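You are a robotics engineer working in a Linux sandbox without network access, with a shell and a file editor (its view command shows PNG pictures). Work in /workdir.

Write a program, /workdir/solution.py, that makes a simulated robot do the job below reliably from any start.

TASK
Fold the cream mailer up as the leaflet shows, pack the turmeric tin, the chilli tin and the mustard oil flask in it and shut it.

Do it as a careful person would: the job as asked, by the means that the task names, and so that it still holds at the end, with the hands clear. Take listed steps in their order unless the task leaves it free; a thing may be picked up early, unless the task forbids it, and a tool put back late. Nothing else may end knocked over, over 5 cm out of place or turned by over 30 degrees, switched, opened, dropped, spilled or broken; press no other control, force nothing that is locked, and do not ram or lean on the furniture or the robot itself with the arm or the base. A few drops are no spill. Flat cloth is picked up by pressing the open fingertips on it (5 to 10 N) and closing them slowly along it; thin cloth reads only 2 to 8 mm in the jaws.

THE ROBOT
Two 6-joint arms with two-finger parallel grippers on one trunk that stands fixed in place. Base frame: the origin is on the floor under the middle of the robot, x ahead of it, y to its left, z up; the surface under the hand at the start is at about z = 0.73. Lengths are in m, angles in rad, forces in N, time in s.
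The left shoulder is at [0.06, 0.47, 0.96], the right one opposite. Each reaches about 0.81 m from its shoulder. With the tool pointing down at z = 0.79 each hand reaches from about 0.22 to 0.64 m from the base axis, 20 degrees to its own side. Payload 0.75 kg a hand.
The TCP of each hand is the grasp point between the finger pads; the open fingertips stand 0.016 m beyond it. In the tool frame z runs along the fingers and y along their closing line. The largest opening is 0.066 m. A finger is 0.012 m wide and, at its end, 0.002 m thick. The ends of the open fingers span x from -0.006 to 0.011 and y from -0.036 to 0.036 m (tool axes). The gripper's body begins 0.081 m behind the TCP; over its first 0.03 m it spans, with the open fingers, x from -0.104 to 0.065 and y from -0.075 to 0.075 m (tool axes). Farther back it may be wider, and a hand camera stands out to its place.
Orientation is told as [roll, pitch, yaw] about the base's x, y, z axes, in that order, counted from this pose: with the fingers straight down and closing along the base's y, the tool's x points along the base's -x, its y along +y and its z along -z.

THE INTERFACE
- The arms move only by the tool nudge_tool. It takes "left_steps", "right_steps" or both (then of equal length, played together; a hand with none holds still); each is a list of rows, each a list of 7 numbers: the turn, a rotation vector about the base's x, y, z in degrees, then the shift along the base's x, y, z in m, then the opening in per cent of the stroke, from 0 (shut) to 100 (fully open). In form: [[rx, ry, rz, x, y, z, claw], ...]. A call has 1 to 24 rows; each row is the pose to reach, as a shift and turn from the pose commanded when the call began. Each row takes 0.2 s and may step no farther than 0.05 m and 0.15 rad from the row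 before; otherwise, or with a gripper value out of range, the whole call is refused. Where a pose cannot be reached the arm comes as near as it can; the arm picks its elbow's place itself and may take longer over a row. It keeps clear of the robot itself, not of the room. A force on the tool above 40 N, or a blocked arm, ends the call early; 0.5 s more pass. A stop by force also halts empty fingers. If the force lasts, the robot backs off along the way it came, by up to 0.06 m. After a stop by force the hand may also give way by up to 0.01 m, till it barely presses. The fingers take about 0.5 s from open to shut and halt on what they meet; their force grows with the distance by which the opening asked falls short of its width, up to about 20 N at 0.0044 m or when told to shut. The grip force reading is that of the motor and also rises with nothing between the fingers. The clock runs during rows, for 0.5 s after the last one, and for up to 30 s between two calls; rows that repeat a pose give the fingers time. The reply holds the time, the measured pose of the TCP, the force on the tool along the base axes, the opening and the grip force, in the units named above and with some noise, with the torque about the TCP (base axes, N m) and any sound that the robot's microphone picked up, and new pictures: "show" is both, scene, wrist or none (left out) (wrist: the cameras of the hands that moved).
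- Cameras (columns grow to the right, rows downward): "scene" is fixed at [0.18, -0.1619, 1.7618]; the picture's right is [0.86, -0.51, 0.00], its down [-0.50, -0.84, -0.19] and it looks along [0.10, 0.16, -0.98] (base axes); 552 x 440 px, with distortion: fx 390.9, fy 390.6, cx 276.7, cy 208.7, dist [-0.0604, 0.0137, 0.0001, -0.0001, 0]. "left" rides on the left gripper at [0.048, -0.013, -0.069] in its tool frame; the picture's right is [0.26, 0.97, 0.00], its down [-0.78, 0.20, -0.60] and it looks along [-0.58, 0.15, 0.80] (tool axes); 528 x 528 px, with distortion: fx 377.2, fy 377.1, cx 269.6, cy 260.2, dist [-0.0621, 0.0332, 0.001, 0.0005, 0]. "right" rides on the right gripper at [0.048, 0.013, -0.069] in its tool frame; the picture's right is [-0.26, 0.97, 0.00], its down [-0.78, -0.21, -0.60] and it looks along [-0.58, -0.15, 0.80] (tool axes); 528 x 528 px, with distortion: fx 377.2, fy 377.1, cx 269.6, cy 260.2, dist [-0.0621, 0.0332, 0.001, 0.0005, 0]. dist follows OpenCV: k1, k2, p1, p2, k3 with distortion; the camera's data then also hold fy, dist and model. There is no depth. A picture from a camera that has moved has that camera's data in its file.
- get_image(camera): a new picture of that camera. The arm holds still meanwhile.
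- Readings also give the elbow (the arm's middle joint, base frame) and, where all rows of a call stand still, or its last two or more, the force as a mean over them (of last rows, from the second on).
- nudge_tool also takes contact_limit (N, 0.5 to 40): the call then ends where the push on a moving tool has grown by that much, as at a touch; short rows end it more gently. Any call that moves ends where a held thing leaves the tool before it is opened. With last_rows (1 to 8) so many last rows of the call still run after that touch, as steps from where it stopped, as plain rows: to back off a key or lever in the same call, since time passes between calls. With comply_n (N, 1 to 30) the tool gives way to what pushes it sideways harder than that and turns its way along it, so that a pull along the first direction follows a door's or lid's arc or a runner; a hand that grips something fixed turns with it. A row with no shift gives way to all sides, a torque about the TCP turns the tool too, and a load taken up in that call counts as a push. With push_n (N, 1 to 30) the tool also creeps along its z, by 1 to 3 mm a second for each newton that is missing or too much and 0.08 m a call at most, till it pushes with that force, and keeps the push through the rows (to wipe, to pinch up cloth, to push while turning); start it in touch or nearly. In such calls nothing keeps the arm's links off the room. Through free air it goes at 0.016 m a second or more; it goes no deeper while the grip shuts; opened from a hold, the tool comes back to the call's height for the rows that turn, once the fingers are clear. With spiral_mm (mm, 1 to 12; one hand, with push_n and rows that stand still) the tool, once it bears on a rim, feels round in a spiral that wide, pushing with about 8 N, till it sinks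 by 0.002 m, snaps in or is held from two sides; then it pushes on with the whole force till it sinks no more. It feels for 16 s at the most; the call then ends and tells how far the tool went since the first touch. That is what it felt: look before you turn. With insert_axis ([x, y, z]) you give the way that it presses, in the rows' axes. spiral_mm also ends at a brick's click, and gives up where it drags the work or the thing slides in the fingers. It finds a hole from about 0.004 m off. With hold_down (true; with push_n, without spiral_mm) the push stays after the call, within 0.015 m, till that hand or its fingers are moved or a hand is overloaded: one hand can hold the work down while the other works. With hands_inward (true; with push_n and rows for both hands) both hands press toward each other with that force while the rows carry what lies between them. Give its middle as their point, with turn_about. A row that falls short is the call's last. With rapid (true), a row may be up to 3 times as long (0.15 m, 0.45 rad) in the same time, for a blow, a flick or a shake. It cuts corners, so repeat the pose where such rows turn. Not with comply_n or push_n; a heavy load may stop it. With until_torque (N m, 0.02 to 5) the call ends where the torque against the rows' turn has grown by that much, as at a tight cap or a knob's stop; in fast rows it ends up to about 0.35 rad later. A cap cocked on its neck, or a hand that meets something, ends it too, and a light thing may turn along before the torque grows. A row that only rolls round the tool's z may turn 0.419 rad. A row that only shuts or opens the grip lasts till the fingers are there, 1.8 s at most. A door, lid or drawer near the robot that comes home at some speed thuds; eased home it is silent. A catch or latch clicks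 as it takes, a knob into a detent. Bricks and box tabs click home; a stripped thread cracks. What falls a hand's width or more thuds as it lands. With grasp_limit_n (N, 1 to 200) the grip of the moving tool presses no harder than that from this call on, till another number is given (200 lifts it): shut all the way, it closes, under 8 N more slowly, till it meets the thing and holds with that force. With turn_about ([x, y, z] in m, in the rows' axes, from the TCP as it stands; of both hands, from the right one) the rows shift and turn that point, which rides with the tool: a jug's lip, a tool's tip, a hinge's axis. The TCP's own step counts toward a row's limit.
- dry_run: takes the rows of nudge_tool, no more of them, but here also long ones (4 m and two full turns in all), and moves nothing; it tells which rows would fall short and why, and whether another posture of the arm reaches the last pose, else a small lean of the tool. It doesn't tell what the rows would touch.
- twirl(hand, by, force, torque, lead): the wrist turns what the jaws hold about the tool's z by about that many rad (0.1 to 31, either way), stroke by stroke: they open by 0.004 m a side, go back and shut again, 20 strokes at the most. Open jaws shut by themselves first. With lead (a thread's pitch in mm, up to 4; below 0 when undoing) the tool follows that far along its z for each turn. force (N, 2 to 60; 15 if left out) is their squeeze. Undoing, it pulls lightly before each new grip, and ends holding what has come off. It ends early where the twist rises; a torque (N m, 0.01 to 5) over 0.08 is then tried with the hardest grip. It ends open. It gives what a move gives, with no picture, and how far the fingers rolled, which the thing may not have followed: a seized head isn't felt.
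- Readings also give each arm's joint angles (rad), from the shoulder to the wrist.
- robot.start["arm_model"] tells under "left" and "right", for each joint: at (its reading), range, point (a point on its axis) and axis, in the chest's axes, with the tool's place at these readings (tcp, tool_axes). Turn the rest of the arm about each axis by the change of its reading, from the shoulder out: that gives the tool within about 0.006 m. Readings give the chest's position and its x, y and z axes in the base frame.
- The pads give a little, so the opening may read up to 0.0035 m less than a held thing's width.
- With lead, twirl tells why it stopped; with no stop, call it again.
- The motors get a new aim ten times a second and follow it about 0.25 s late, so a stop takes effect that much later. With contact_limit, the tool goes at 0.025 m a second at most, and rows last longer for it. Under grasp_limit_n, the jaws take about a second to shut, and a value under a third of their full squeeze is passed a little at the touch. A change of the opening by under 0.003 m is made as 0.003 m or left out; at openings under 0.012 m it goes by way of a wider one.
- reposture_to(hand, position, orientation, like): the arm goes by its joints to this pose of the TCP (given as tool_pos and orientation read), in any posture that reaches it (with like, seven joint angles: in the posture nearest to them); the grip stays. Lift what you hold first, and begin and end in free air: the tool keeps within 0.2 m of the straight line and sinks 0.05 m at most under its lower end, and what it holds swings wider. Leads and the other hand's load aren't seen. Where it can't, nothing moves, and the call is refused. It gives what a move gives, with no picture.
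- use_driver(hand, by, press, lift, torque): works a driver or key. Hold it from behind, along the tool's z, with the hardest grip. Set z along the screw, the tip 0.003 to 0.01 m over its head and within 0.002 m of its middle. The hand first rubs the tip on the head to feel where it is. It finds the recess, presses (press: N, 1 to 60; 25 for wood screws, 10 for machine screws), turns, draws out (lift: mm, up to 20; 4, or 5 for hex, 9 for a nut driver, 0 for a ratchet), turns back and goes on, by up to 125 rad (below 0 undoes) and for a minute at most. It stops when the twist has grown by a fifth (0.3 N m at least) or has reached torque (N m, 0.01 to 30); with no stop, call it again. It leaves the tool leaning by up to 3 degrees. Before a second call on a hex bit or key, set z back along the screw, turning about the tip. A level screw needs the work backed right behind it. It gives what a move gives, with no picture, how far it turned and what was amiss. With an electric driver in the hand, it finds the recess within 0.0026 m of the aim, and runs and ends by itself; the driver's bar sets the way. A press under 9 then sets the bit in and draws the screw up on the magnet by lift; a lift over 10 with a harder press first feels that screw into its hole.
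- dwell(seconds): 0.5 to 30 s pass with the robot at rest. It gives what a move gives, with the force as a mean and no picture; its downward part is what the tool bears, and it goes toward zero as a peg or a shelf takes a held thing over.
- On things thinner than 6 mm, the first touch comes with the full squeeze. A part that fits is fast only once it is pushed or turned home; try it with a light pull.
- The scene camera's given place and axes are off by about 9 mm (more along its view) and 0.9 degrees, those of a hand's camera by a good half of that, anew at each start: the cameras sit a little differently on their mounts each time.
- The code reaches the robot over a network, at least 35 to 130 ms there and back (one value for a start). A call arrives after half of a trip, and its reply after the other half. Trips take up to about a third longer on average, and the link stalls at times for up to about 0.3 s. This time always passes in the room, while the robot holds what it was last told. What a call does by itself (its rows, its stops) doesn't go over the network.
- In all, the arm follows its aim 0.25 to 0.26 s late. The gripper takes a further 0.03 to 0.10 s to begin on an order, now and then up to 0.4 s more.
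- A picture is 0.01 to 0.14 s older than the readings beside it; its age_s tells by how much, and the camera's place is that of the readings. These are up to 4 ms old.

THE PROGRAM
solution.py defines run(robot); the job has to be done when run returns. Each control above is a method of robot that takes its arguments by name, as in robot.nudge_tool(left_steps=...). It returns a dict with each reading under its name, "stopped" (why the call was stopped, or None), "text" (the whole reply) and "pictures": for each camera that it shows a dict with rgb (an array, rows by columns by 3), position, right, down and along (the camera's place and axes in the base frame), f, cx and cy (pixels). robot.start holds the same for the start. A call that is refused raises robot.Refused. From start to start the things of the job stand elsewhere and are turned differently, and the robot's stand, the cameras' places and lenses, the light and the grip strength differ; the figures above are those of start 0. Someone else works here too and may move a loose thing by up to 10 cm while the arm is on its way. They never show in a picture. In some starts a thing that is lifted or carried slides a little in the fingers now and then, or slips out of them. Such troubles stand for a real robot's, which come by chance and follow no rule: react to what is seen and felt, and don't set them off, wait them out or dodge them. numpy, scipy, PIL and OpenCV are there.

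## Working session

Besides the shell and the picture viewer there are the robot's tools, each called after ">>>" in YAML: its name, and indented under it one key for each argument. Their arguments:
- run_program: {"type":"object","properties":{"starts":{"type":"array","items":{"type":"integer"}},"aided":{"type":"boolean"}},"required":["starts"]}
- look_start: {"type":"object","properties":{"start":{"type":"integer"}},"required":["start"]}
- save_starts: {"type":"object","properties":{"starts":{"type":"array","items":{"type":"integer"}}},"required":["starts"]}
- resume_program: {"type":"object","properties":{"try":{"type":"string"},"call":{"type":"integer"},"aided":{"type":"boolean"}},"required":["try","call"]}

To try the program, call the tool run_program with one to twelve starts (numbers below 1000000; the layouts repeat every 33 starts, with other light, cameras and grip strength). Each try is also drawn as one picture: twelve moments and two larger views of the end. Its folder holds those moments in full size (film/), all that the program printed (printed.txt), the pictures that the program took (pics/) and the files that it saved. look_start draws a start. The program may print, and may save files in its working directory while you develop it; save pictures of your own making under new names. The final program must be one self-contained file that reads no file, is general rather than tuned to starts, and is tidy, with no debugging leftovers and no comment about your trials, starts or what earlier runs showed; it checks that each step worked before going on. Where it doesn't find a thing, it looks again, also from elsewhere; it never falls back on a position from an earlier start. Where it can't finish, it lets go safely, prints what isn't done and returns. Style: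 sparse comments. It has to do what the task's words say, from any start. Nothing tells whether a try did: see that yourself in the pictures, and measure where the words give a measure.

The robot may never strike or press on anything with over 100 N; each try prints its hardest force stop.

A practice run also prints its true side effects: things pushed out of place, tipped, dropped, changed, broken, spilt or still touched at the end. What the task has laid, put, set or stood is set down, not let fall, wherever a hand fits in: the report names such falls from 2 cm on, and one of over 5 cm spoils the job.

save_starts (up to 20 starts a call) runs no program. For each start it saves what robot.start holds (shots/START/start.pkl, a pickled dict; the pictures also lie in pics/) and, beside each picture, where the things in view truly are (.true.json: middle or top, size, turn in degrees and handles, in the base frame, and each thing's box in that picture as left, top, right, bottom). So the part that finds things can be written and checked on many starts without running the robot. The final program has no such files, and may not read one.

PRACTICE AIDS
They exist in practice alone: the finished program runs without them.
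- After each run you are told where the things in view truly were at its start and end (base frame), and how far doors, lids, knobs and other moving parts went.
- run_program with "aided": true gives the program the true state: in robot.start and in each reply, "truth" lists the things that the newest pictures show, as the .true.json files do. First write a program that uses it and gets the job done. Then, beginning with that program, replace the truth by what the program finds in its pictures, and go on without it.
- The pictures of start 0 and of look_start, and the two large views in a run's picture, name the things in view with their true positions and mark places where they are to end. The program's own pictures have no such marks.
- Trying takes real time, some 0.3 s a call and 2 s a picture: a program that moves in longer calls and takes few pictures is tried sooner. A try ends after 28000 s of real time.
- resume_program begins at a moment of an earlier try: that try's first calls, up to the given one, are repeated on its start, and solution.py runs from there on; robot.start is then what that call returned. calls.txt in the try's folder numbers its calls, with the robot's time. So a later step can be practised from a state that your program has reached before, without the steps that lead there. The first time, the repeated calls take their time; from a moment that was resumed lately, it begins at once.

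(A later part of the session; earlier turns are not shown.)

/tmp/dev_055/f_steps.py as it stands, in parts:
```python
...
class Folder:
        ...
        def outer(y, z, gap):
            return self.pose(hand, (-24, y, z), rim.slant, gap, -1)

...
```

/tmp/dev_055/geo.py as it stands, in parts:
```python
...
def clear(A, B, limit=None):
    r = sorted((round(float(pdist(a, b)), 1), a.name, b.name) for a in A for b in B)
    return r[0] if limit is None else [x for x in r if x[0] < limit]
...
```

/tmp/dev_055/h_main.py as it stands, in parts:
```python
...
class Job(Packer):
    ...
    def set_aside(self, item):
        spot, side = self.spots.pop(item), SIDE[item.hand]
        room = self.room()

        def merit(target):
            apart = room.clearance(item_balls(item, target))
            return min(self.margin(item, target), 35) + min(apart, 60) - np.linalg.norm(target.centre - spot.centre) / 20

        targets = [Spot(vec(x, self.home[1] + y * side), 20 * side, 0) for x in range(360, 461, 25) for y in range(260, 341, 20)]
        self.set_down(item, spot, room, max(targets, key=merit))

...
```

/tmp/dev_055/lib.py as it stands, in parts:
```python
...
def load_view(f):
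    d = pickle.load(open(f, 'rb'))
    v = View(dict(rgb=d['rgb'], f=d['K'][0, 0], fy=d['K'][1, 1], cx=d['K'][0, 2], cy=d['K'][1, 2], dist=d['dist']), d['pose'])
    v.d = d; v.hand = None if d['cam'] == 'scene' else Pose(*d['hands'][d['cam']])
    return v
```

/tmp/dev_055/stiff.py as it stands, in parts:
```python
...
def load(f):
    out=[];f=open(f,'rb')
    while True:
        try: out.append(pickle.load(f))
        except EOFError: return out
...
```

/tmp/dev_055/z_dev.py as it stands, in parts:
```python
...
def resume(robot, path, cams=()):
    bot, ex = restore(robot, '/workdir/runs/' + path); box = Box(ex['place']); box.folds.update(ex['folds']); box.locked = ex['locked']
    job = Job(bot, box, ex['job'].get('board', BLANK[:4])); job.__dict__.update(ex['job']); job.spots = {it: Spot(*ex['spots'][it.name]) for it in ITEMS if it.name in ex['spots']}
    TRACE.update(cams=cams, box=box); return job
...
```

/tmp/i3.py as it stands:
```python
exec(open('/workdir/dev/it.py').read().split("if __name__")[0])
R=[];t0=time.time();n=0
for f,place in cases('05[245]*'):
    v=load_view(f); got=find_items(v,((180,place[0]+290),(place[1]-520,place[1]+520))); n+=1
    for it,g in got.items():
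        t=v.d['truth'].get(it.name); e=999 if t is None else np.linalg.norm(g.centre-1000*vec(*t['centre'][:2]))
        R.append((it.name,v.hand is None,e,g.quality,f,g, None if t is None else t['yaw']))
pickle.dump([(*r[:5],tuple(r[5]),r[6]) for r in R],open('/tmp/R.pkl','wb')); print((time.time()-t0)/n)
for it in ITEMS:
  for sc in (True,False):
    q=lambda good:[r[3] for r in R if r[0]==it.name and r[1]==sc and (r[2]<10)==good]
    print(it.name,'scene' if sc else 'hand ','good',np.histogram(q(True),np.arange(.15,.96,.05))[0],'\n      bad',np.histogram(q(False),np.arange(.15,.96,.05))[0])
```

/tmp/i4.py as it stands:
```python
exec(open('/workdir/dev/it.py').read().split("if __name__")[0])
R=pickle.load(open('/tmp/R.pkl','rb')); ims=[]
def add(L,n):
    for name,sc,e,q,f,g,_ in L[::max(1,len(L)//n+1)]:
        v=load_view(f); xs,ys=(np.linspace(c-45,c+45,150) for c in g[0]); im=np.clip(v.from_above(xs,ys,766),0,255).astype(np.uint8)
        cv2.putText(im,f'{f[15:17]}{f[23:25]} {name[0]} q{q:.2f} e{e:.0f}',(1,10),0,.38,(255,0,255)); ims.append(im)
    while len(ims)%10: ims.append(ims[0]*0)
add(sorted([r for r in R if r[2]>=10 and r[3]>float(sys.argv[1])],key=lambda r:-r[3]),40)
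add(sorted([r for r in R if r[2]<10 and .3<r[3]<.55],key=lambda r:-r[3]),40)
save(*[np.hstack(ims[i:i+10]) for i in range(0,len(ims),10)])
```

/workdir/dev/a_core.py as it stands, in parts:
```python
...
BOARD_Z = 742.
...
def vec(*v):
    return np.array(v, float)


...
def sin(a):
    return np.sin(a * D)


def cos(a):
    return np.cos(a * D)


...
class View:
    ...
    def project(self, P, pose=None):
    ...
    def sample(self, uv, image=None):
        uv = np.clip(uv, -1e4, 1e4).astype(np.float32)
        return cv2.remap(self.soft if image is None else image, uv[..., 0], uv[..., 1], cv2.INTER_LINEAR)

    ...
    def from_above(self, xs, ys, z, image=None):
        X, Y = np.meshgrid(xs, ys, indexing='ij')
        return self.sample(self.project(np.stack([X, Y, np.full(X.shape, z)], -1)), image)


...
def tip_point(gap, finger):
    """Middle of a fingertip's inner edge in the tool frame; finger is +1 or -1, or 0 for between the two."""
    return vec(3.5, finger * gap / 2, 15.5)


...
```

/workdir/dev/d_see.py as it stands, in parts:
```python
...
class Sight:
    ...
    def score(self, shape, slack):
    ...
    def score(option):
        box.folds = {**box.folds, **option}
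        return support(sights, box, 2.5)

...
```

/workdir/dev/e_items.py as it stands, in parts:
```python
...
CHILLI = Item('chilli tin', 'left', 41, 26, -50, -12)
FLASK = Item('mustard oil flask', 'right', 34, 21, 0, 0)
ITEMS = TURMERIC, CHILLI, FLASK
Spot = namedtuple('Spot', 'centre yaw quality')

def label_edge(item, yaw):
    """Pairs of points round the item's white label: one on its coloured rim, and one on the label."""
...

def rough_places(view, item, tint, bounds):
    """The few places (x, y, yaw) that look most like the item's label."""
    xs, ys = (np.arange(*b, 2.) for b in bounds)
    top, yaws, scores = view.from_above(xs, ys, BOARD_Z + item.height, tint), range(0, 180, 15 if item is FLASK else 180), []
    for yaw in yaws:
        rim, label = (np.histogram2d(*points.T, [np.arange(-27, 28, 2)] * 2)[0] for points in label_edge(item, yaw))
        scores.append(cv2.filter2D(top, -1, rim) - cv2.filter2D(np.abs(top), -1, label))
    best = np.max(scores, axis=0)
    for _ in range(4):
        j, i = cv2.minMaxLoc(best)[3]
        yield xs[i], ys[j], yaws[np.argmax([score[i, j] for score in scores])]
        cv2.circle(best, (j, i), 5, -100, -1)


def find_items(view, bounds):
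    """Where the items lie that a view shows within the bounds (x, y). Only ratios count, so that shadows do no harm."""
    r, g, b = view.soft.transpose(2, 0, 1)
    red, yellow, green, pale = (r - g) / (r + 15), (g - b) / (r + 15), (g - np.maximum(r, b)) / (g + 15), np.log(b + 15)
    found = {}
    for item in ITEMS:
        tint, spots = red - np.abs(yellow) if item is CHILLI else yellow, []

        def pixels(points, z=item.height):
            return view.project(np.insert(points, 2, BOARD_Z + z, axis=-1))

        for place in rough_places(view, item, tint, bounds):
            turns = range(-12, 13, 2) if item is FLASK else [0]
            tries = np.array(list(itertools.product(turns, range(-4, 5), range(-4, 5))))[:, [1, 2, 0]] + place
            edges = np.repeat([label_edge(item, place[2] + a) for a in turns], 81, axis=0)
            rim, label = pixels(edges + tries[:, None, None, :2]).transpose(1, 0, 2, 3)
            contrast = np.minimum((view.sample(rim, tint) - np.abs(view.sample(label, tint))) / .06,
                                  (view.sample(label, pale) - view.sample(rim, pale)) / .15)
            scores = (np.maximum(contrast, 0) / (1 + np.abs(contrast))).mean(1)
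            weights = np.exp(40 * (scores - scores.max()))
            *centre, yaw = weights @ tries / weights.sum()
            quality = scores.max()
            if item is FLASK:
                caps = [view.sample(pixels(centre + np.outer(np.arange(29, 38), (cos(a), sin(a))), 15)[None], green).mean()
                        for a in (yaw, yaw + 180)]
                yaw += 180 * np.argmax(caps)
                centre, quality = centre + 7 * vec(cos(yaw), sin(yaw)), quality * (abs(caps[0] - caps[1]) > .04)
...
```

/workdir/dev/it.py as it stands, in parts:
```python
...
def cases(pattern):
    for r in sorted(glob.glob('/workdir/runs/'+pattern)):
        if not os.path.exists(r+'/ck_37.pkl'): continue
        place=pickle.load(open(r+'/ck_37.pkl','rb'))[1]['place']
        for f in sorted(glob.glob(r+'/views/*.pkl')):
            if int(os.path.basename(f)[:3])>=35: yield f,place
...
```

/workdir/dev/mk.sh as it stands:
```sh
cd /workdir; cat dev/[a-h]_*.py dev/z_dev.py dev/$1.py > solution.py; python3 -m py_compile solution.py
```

View /tmp/a.png

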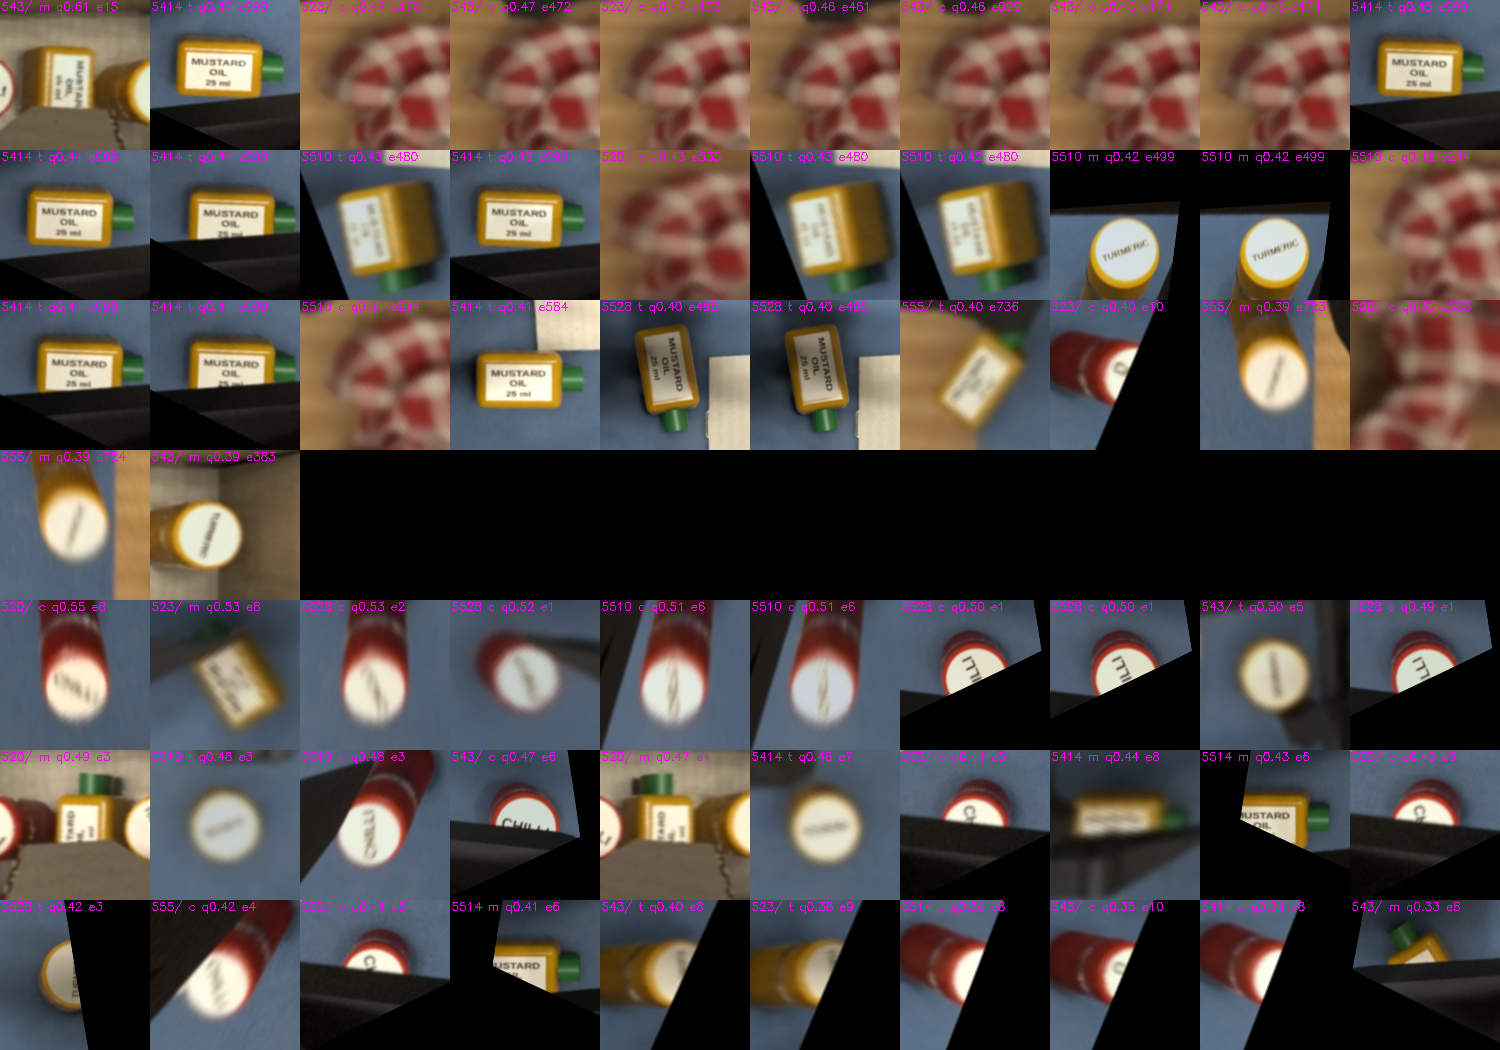

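```bash
cd /workdir; python3 - <<'E'
s=open('dev/e_items.py').read()
a=s.index('def rough_places(')
s=s[:a]+'''def rough_places(view, item, tint, bounds):
    """The few places (x, y, yaw) that look most like the item's label."""
    xs, ys = (np.arange(*b, 2.) for b in bounds)
    top, yaws, scores = view.from_above(xs, ys, BOARD_Z + item.height, tint), range(0, 180, 15 if item is FLASK else 180), []
    for yaw in yaws:
        rim, label = (np.histogram2d(*points.T, [np.arange(-27, 28, 2)] * 2)[0] for points in label_edge(item, yaw))
        scores.append(cv2.filter2D(np.minimum(top, .3), -1, rim) - cv2.filter2D(np.abs(top), -1, label))
    best = np.max(scores, axis=0)
    for _ in range(8):
        j, i = cv2.minMaxLoc(best)[3]
        yield xs[i], ys[j], yaws[np.argmax([score[i, j] for score in scores])]
        cv2.circle(best, (j, i), 6, -100, -1)


def find_items(view, bounds):
    """Where the items lie that a view shows within the bounds (x, y). Only ratios count, so that shadows do no harm."""
    r, g, b = view.soft.transpose(2, 0, 1)
    red, yellow, green, pale = (r - g) / (r + 15), (g - b) / (r + 15), (g - np.maximum(r, b)) / (g + 15), np.log(b + 15)
    found = {}
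    for item in ITEMS:
        tint, spots = red - np.abs(yellow) if item is CHILLI else yellow, []

        def read(image, points, z=item.height):
            return view.sample(view.project(np.insert(points, 2, BOARD_Z + z, axis=-1)), image)

        for place in rough_places(view, item, tint, bounds):
            turns = range(-12, 13, 2) if item is FLASK else [0]
            tries = np.array(list(itertools.product(turns, range(-4, 5), range(-4, 5))))[:, [1, 2, 0]] + place
            rim, label = np.repeat(np.stack([label_edge(item, place[2] + a) for a in turns], 1), 81, 1) + tries[:, None, :2]
            contrast = np.minimum((read(tint, rim) - read(tint, label).clip(0)) / .06, (read(pale, label) - read(pale, rim)) / .15)
            scores = (np.maximum(contrast, 0) / (1 + np.abs(contrast))).mean(1)
            weights = np.exp(40 * (scores - scores.max()))
            *centre, yaw = weights @ tries / weights.sum()
            quality = np.clip(contrast[scores.argmax()] / .7, 0, 1).mean()
            inside = centre + label_edge(item, yaw)[1] * vec(.2, .45, .7)[:, None, None]
            if np.percentile(read(np.maximum(red, np.abs(yellow) - .07), inside), 85) > .17:
                continue
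            if item is FLASK:
                caps = [read(green, centre + np.outer(np.arange(29, 38), (cos(a), sin(a)))[None], 15).mean() for a in (yaw, yaw + 180)]
                yaw += 180 * np.argmax(caps)
                centre, quality = centre + 7 * vec(cos(yaw), sin(yaw)), quality * (abs(caps[0] - caps[1]) > .04)
            spots.append(Spot(vec(*centre), yaw, quality))
        if spots and (best := max(spots, key=lambda spot: spot.quality)).quality > QMIN:
            found[item] = best
    return found
QMIN = .15
'''
open('dev/e_items.py','w').write(s)
E
sed -i 's/np.arange(.15,.96,.05)/np.arange(.3,1.02,.05)/g' /tmp/i3.py; python3 /tmp/i3.py; sed -i 's/.3<r\[3\]<.55/.5<r[3]<.85/' /tmp/i4.py; python3 /tmp/i4.py .55
```

```text
0.2505079123281663
turmeric tin scene good [0 0 0 0 0 3 1 0 0 0 0 4 3 6] 
      bad [ 1  6  2  8 37 41  1  0  0  0  0  0  0  0]
turmeric tin hand  good [ 2  0  1  3 11  2  1  1  7  2  2  0  1  2] 
      bad [22 25 15  6 12  6  5  0  0  0  0  0  0  0]
chilli tin scene good [ 0  8  3  0  0  0  2  1  1  1  3  9  4 30] 
      bad [0 0 0 0 0 0 0 0 0 0 0 0 0 0]
chilli tin hand  good [ 2  1  4  1  2  8  2  4 21 12  0  5  2  1] 
      bad [0 0 0 1 0 0 0 1 0 0 0 0 0 0]
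mustard oil flask scene good [ 0  0  0  0  0  2  0  1  5 10  4  3 15 40] 
      bad [ 0  0  0  0 18  5  0  0  0  0  0  0  0  0]
mustard oil flask hand  good [ 1  0  0  1  2  6  5  2  1  5  1  4 11 11] 
      bad [19 22 14 26 11  6 12 11  4  2  0  0  0  0]
```

View /tmp/a.png

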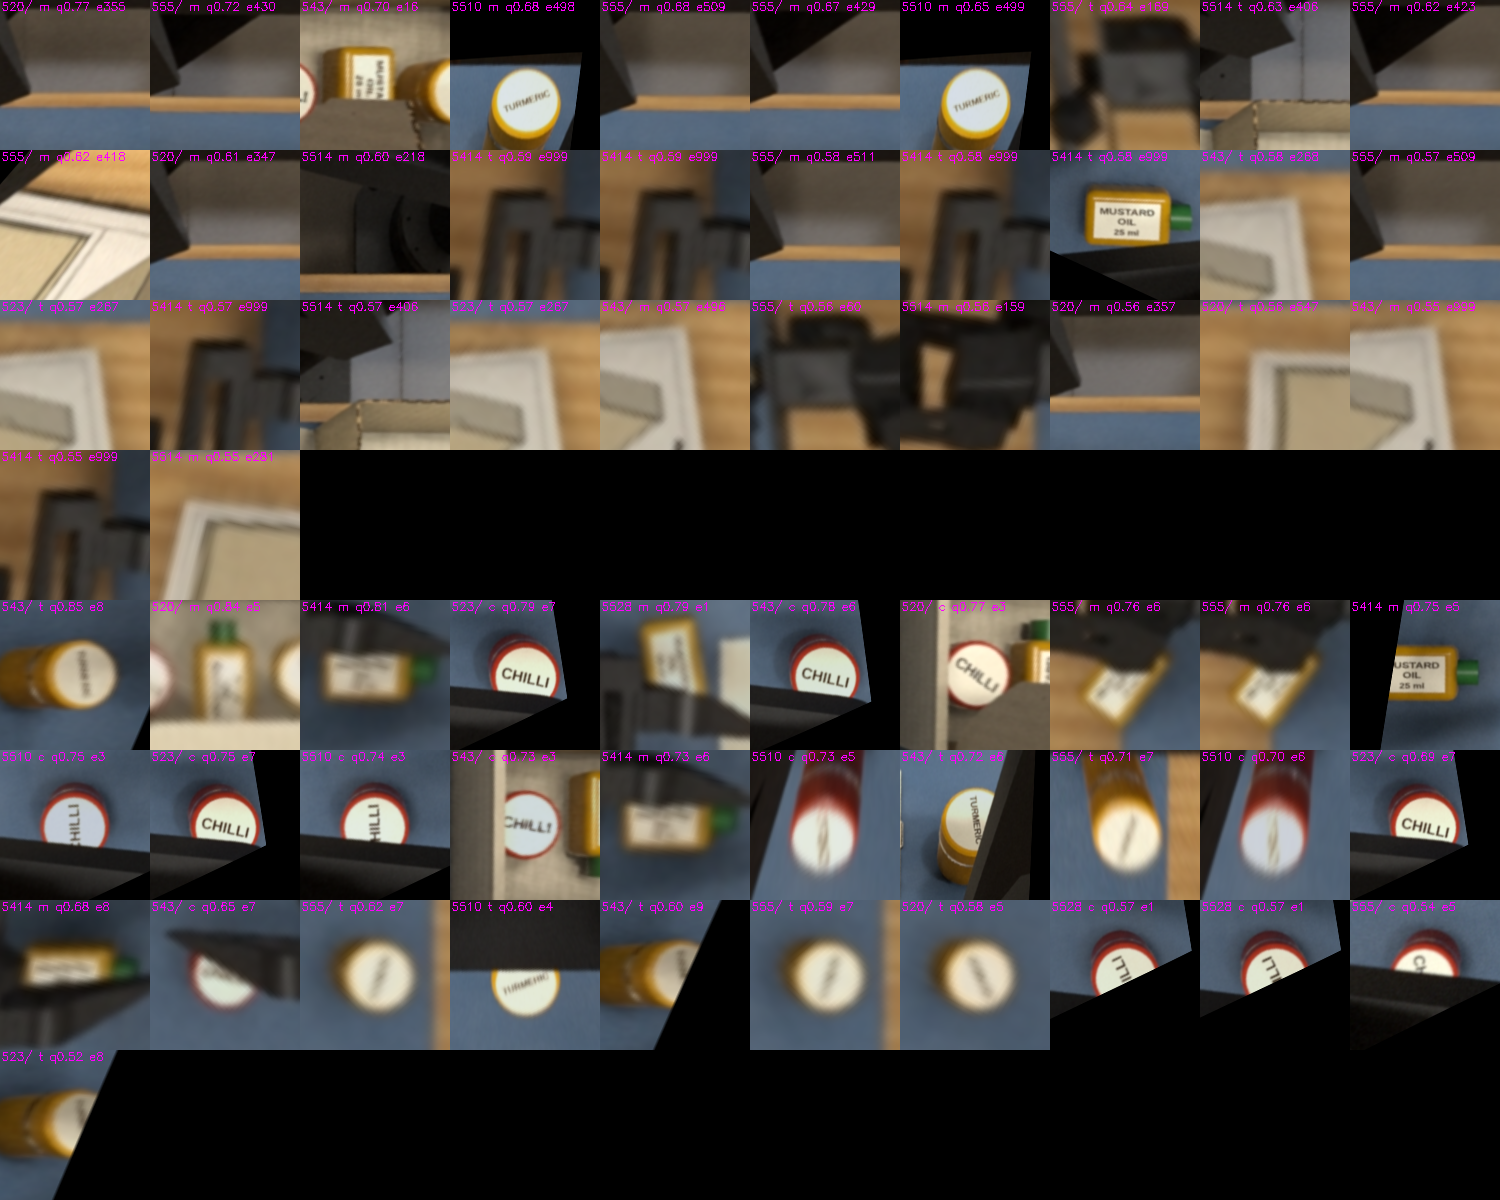

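```bash
cd /workdir; python3 - <<'E'
s=open('dev/e_items.py').read()
s=s.replace("if np.percentile(read(np.maximum(red, np.abs(yellow) - .07), inside), 85) > .17:\n                continue\n","")
s=s.replace("[:, None, None]\n                        if item","[:, None, None]\n            if item")
s=s.replace("            spots.append(Spot(","""            k = scores.argmax(); P = np.percentile
            LOG.append((item.name, centre, scores.max(), quality, *P(read(tint, rim[k:k+1]), [20, 50]), *P(read(tint, rim[k:k+1]) - read(tint, label[k:k+1]), [20, 50]), *P(read(pale, label[k:k+1]) - read(pale, rim[k:k+1]), [20, 50]),
                        *P(read(red, inside), [50, 85]), *P(read(yellow, inside), [15, 50, 85]), max(caps) if item is FLASK else 0))
            spots.append(Spot(""")
open('/tmp/e_log.py','w').write(s+'\nLOG=[]\n')
E
cat > /tmp/i5.py <<'E'
exec(open('/workdir/dev/it.py').read().split("if __name__")[0]); exec(open('/tmp/e_log.py').read())
R=[]
for f,place in cases('05[245]*'):
    v=load_view(f); LOG.clear(); find_items(v,((180,place[0]+290),(place[1]-520,place[1]+520)))
    for name,c,*x in LOG:
        t=v.d['truth'].get(name); e=999 if t is None else np.linalg.norm(c-1000*vec(*t['centre'][:2]))
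        R.append((name,v.hand is None,e,f,c,np.array(x)))
pickle.dump(R,open('/tmp/L.pkl','wb'))
print('score quality rim20 rim50 dt20 dt50 dp20 dp50 red50 red85 y15 y50 y85 cap')
for it in ITEMS:
  for sc in (True,False):
    G=np.array([r[5] for r in R if r[0]==it.name and r[1]==sc and r[2]<9 and r[5][1]>.85]); B=np.array([r[5] for r in R if r[0]==it.name and r[1]==sc and r[2]>25 and r[5][1]>.6])
    print(it.name,sc,len(G),len(B)); print(np.percentile(G,[0,10,50,100],axis=0))
    if len(B): print('  bad\n',np.percentile(B,[0,50,100],axis=0))
E
python3 /tmp/i5.py
```

```text
score quality rim20 rim50 dt20 dt50 dp20 dp50 red50 red85 y15 y50 y85 cap
turmeric tin True 33 17
[[ 0.45  0.86  0.09  0.12  0.03  0.04  0.19  0.3  -0.03  0.    0.    0.02  0.04  0.  ]
 [ 0.47  0.89  0.09  0.12  0.03  0.04  0.23  0.31 -0.02  0.01  0.    0.02  0.04  0.  ]
 [ 0.57  1.    0.17  0.19  0.07  0.08  0.35  0.42  0.01  0.02  0.06  0.07  0.08  0.  ]
 [ 0.64  1.    0.21  0.22  0.1   0.11  0.41  0.52  0.04  0.06  0.1   0.11  0.13  0.  ]]
  bad
 [[ 0.31  0.63  0.04  0.09 -0.06  0.04 -0.09  0.15 -0.02  0.01  0.03  0.03  0.04  0.  ]
 [ 0.43  0.93  0.09  0.09  0.03  0.05  0.27  0.49  0.03  0.03  0.05  0.06  0.08  0.  ]
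 [ 0.48  0.99  0.17  0.25  0.05  0.06  0.53  0.59  0.05  0.11  0.07  0.1   0.2   0.  ]]
turmeric tin False 79 18
[[ 0.69  0.91  0.06  0.25  0.06  0.16  0.23  0.6  -0.05 -0.04 -0.03 -0.01 -0.01  0.  ]
 [ 0.74  1.    0.21  0.31  0.12  0.21  0.42  0.69 -0.04  0.   -0.01  0.01  0.06  0.  ]
 [ 0.81  1.    0.28  0.37  0.2   0.31  0.84  1.02  0.01  0.04  0.07  0.09  0.11  0.  ]
 [ 0.86  1.    0.45  0.56  0.34  0.57  1.2   1.63  0.08  0.11  0.13  0.14  0.16  0.  ]]
  bad
 [[ 0.29  0.6   0.    0.04 -0.11  0.03 -0.17  0.11 -0.04 -0.   -0.02 -0.    0.    0.  ]
 [ 0.43  0.63  0.1   0.12  0.    0.07  0.05  0.42  0.01  0.02  0.02  0.05  0.09  0.  ]
 [ 0.61  1.    0.15  0.37  0.09  0.18  0.94  1.1   0.08  0.09  0.14  0.15  0.15  0.  ]]
chilli tin True 96 347
[[ 0.43  0.85  0.03  0.05  0.03  0.05  0.23  0.44 -0.02  0.01 -0.01  0.01  0.04  0.  ]
 [ 0.55  0.92  0.05  0.08  0.06  0.09  0.28  0.46 -0.01  0.02  0.03  0.05  0.07  0.  ]
 [ 0.66  1.    0.08  0.14  0.08  0.14  0.29  0.49  0.02  0.04  0.06  0.07  0.1   0.  ]
 [ 0.72  1.    0.13  0.17  0.19  0.22  0.57  0.66  0.06  0.08  0.1   0.11  0.12  0.  ]]
  bad
 [[ 0.33  0.6   0.04  0.12 -0.05  0.04 -0.13  0.08  0.15  0.2   0.05  0.07  0.09  0.  ]
 [ 0.38  0.67  0.09  0.17  0.    0.06  0.03  0.15  0.22  0.35  0.09  0.1   0.11  0.  ]
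 [ 0.47  0.81  0.15  0.22  0.05  0.09  0.13  0.25  0.41  0.58  0.11  0.11  0.12  0.  ]]
chilli tin False 55 16
[[ 0.62  0.85  0.04  0.2   0.07  0.24  0.28  0.82 -0.04 -0.   -0.04  0.02  0.06  0.  ]
 [ 0.72  0.91  0.11  0.22  0.16  0.29  0.63  0.87 -0.02  0.02  0.06  0.08  0.09  0.  ]
 [ 0.81  1.    0.18  0.34  0.23  0.4   0.83  1.13  0.05  0.06  0.08  0.1   0.11  0.  ]
 [ 0.9   1.    0.5   0.53  0.57  0.6   1.32  1.5   0.1   0.14  0.12  0.14  0.18  0.  ]]
  bad
 [[ 0.34  0.61  0.03  0.11 -0.05  0.05 -0.1   0.1   0.2   0.22  0.09  0.1   0.1   0.  ]
 [ 0.39  0.63  0.05  0.16  0.    0.07 -0.01  0.13  0.22  0.29  0.14  0.18  0.2   0.  ]
 [ 0.41  0.67  0.09  0.28  0.01  0.09  0.12  0.42  0.24  0.34  0.16  0.19  0.21  0.  ]]
mustard oil flask True 86 9
[[ 0.53  0.87  0.13  0.24  0.03  0.08  0.2   0.44 -0.    0.02  0.03  0.06  0.08 -0.06]
 [ 0.58  0.93  0.13  0.28  0.04  0.1   0.21  0.46  0.02  0.03  0.04  0.06  0.1   0.05]
 [ 0.61  0.98  0.19  0.3   0.05  0.12  0.34  0.5   0.04  0.05  0.09  0.1   0.12  0.24]
 [ 0.76  1.    0.32  0.34  0.17  0.19  0.6   0.64  0.06  0.08  0.11  0.12  0.14  0.36]]
  bad
 [[ 0.28  0.61  0.05  0.08 -0.    0.03 -0.    0.09  0.03  0.04  0.04  0.05  0.06 -0.14]
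 [ 0.35  0.65  0.07  0.18  0.01  0.05  0.03  0.2   0.04  0.05  0.05  0.08  0.09 -0.03]
 [ 0.38  0.72  0.12  0.19  0.01  0.06  0.06  0.26  0.16  0.18  0.07  0.15  0.18 -0.01]]
mustard oil flask False 78 51
[[ 0.64  0.86  0.11  0.32  0.03  0.17  0.23  0.51 -0.03 -0.01 -0.03  0.03  0.05 -0.05]
 [ 0.66  0.91  0.13  0.34  0.04  0.2   0.38  0.63 -0.02  0.01  0.04  0.06  0.07 -0.04]
 [ 0.82  1.    0.34  0.47  0.23  0.33  0.99  1.28  0.04  0.06  0.1   0.11  0.12  0.2 ]
 [ 0.88  1.    0.56  0.59  0.41  0.55  1.79  2.04  0.12  0.15  0.14  0.16  0.18  0.46]]
  bad
 [[ 0.28  0.6  -0.01  0.06 -0.    0.03 -0.04  0.09 -0.16 -0.08 -0.2  -0.18 -0.11 -0.14]
 [ 0.32  0.65  0.07  0.11  0.01  0.04  0.05  0.14  0.04  0.05  0.03  0.04  0.05 -0.05]
 [ 0.48  0.77  0.15  0.32  0.03  0.12  0.13  0.7   0.09  0.13  0.14  0.15  0.28  0.31]]
```

```bash
cd /workdir; python3 - <<'E'
s=open('dev/e_items.py').read()
a=s.index('def find_items(')
s=s[:a]+'''def find_items(view, bounds):
    """Where the items lie that a view shows within the bounds (x, y). Only ratios count, so that shadows do no harm."""
    r, g, b = view.soft.transpose(2, 0, 1)
    red, yellow, green, pale = (r - g) / (r + 15), (g - b) / (r + 15), (g - np.maximum(r, b)) / (g + 15), np.log(b + 15)

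    def read(image, points, z):
        return view.sample(view.project(np.insert(points, 2, BOARD_Z + z, axis=-1)), image)

    found = {}
    for item in ITEMS:
        tint, z, best = red - np.abs(yellow) if item is CHILLI else 1.5 * yellow - red.clip(0), item.height, 0
        for place in rough_places(view, item, tint, bounds):
            turns = range(-12, 13, 2) if item is FLASK else [0]
            tries = np.array(list(itertools.product(turns, range(-4, 5), range(-4, 5))))[:, [1, 2, 0]] + place
            rim, label = np.repeat(np.stack([label_edge(item, place[2] + a) for a in turns], 1), 81, 1) + tries[:, None, :2]
            contrast = np.minimum((read(tint, rim, z) - read(tint, label, z).clip(0)) / .06,
                                  (read(pale, label, z) - read(pale, rim, z)) / .15)
            scores = (contrast.clip(0) / (1 + np.abs(contrast))).mean(1)
            weights = np.exp(40 * (scores - scores.max()))
            *centre, yaw = weights @ tries / weights.sum()
            inside = centre + label_edge(item, yaw)[1] * vec(.2, .45, .7)[:, None, None]
            sure = (contrast[scores.argmax()] / .7).clip(0, 1).mean() > QMIN and np.percentile(read(red, inside, z), 85) < .19
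            if item is FLASK:
                way = vec(cos(yaw), sin(yaw))
                cap = (read(green, centre + np.arange(29, 38)[:, None] * [[way], [-way]], 15).mean(1) * [1, -1]).sum()
                centre, yaw, sure = centre + 7 * way * np.sign(cap), yaw + 180 * (cap < 0), sure and abs(cap) > .04
            if sure and scores.max() > best:
                found[item], best = Spot(vec(*centre), yaw), scores.max()
    return found
'''.replace('QMIN','.84')
s=s.replace("'centre yaw quality'","'centre yaw'")
open('dev/e_items.py','w').write(s)
s=open('dev/h_main.py').read(); s=s.replace("20 * side, 0) for","20 * side) for"); open('dev/h_main.py','w').write(s)
s=open('dev/z_dev.py').read(); s=s.replace("Spot(*ex['spots'][it.name])","Spot(*ex['spots'][it.name][:2])"); open('dev/z_dev.py','w').write(s)
E
python3 dev/it.py '05[245]*' | tail -30
```

```text
{'n': 434, ('scene', 'miss'): 188, ('scene', 'ok'): 189, ('hand', 'miss'): 77, ('hand', 'ok'): 200} [4.5 6.5 7.7] time 0.2417446556179205
```

View /tmp/a.png

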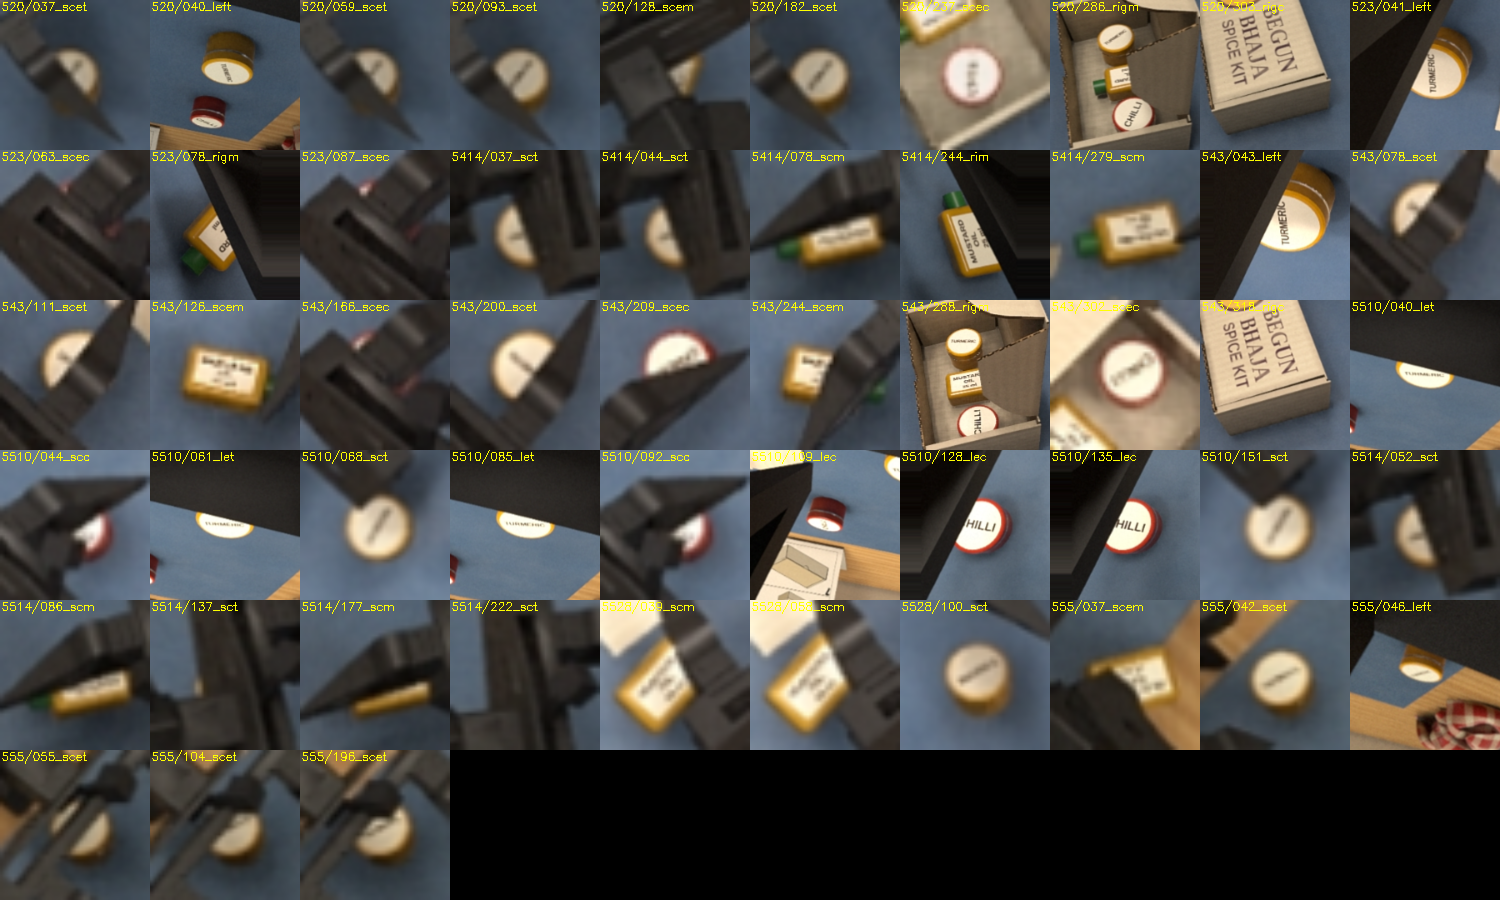

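```bash
cd /workdir; cat > /tmp/i6.py <<'E'
exec(open('/workdir/dev/it.py').read().split("if __name__")[0])
for f,place in cases('05[245]*'):
    d=pickle.load(open(f,'rb'))
    if d['cam']=='scene': continue
    v=load_view(f); tipp=v.hand.p+v.hand.R@tip_point(0,0)
    for it in ITEMS:
        t=d['truth'].get(it.name)
        if t and np.linalg.norm(tipp[:2]-1000*vec(*t['centre'][:2]))<20 and tipp[2]<850:
            c=1000*vec(*t['centre'][:2]); g=find_items(v,np.c_[c-150,c+150]).get(it)
            print(f[14:-4].replace('/views',''),it.name[0],round(tipp[2]-742),None if g is None else ((g.centre-c).round(1),round((g.yaw-t['yaw']+180)%360-180,1) if it is FLASK else ''))
E
python3 /tmp/i6.py
```

```text
052_start0/186_left t 89 (array([-3.2,  1.9]), '')
052_start0/188_left t 45 (array([-3.1,  2.1]), '')
052_start0/203_left c 89 (array([-3.5,  2.8]), '')
052_start0/205_left c 47 (array([-3.4,  3. ]), '')
052_start0/222_right m 91 (array([-0.7,  1.5]), np.float64(-0.9))
052_start0/224_right m 46 (array([-0.6,  1.8]), np.float64(-0.6))
052_start3/041_left c 91 (array([ 2. , -5.6]), '')
052_start3/043_left c 48 (array([ 2.1, -5.5]), '')
054_start3/041_left c 92 (array([ 2. , -5.3]), '')
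054_start3/043_left c 47 (array([ 2. , -5.4]), '')
054_start3/213_left t 91 (array([ 2.4, -3.7]), '')
054_start3/215_left t 46 (array([ 2.4, -3.9]), '')
054_start3/230_left c 94 (array([ 3.7, -5.2]), '')
054_start3/232_left c 49 (array([ 3.8, -5.3]), '')
054_start3/249_right m 90 (array([-4.5, -6.3]), np.float64(-0.4))
054_start3/251_right m 46 (array([-4.4, -6.3]), np.float64(-0.3))
055_start10/048_left c 91 (array([-1.7,  0. ]), '')
055_start10/050_left c 46 (array([-1.5, -0.3]), '')
055_start10/072_left c 91 (array([-1.6, -0.3]), '')
055_start10/074_left c 47 (array([-1.6, -0.6]), '')
055_start10/096_left c 89 (array([-1.5, -0.2]), '')
055_start10/098_left c 46 (array([-1.5, -0.3]), '')
055_start10/120_left c 89 (array([-1.6, -0.3]), '')
055_start10/122_left c 46 (array([-1.4, -0.4]), '')
055_start10/141_left c 91 (array([-1.6, -0.4]), '')
055_start10/143_left c 48 (array([-1.4, -0.4]), '')
055_start28/048_right m 90 (array([1.3, 1.2]), np.float64(-0.5))
055_start28/050_right m 45 (array([1.5, 0.9]), np.float64(-0.7))
055_start28/062_right m 89 (array([1.6, 1.3]), np.float64(-0.4))
055_start28/064_right m 45 (array([1.8, 1.4]), np.float64(-0.3))
055_start28/076_right m 91 (array([1.8, 1.1]), np.float64(-0.6))
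055_start28/078_right m 45 (array([1.4, 1.1]), np.float64(-0.7))
055_start28/090_right m 90 (array([1.6, 1.2]), np.float64(-0.4))
055_start28/092_right m 46 (array([1.7, 0.9]), np.float64(-0.5))
055_start28/104_right m 90 (array([1.6, 1.3]), np.float64(-0.4))
055_start28/106_right m 46 (array([1.6, 0.9]), np.float64(-0.7))
055_start5/209_left t 91 (array([ 0.8, -3.9]), '')
055_start5/211_left t 46 (array([ 0.8, -3.8]), '')
055_start5/227_left c 91 (array([-0.2, -4.2]), '')
055_start5/229_left c 48 (array([-0.9, -4.3]), '')
055_start5/247_right m 91 (array([-3.7, -4.2]), np.float64(-1.2))
055_start5/249_right m 46 (array([-3.2, -4.9]), np.float64(-1.6))
055_start5/262_right m 89 (array([-3.7, -4. ]), np.float64(-1.2))
055_start5/264_right m 44 (array([-3.5, -4.7]), np.float64(-1.5))
055_start5/277_right m 91 (array([-4. , -3.9]), np.float64(-1.2))
055_start5/279_right m 46 (array([-3.5, -4.7]), np.float64(-1.7))
055_start5/292_right m 90 (array([-4.2, -4. ]), np.float64(-1.3))
055_start5/294_right m 46 (array([-3.7, -4.2]), np.float64(-1.5))
055_start5/307_right m 91 (array([-3.9, -4.1]), np.float64(-0.9))
055_start5/309_right m 45 (array([-3.1, -4.7]), np.float64(-1.7))
```

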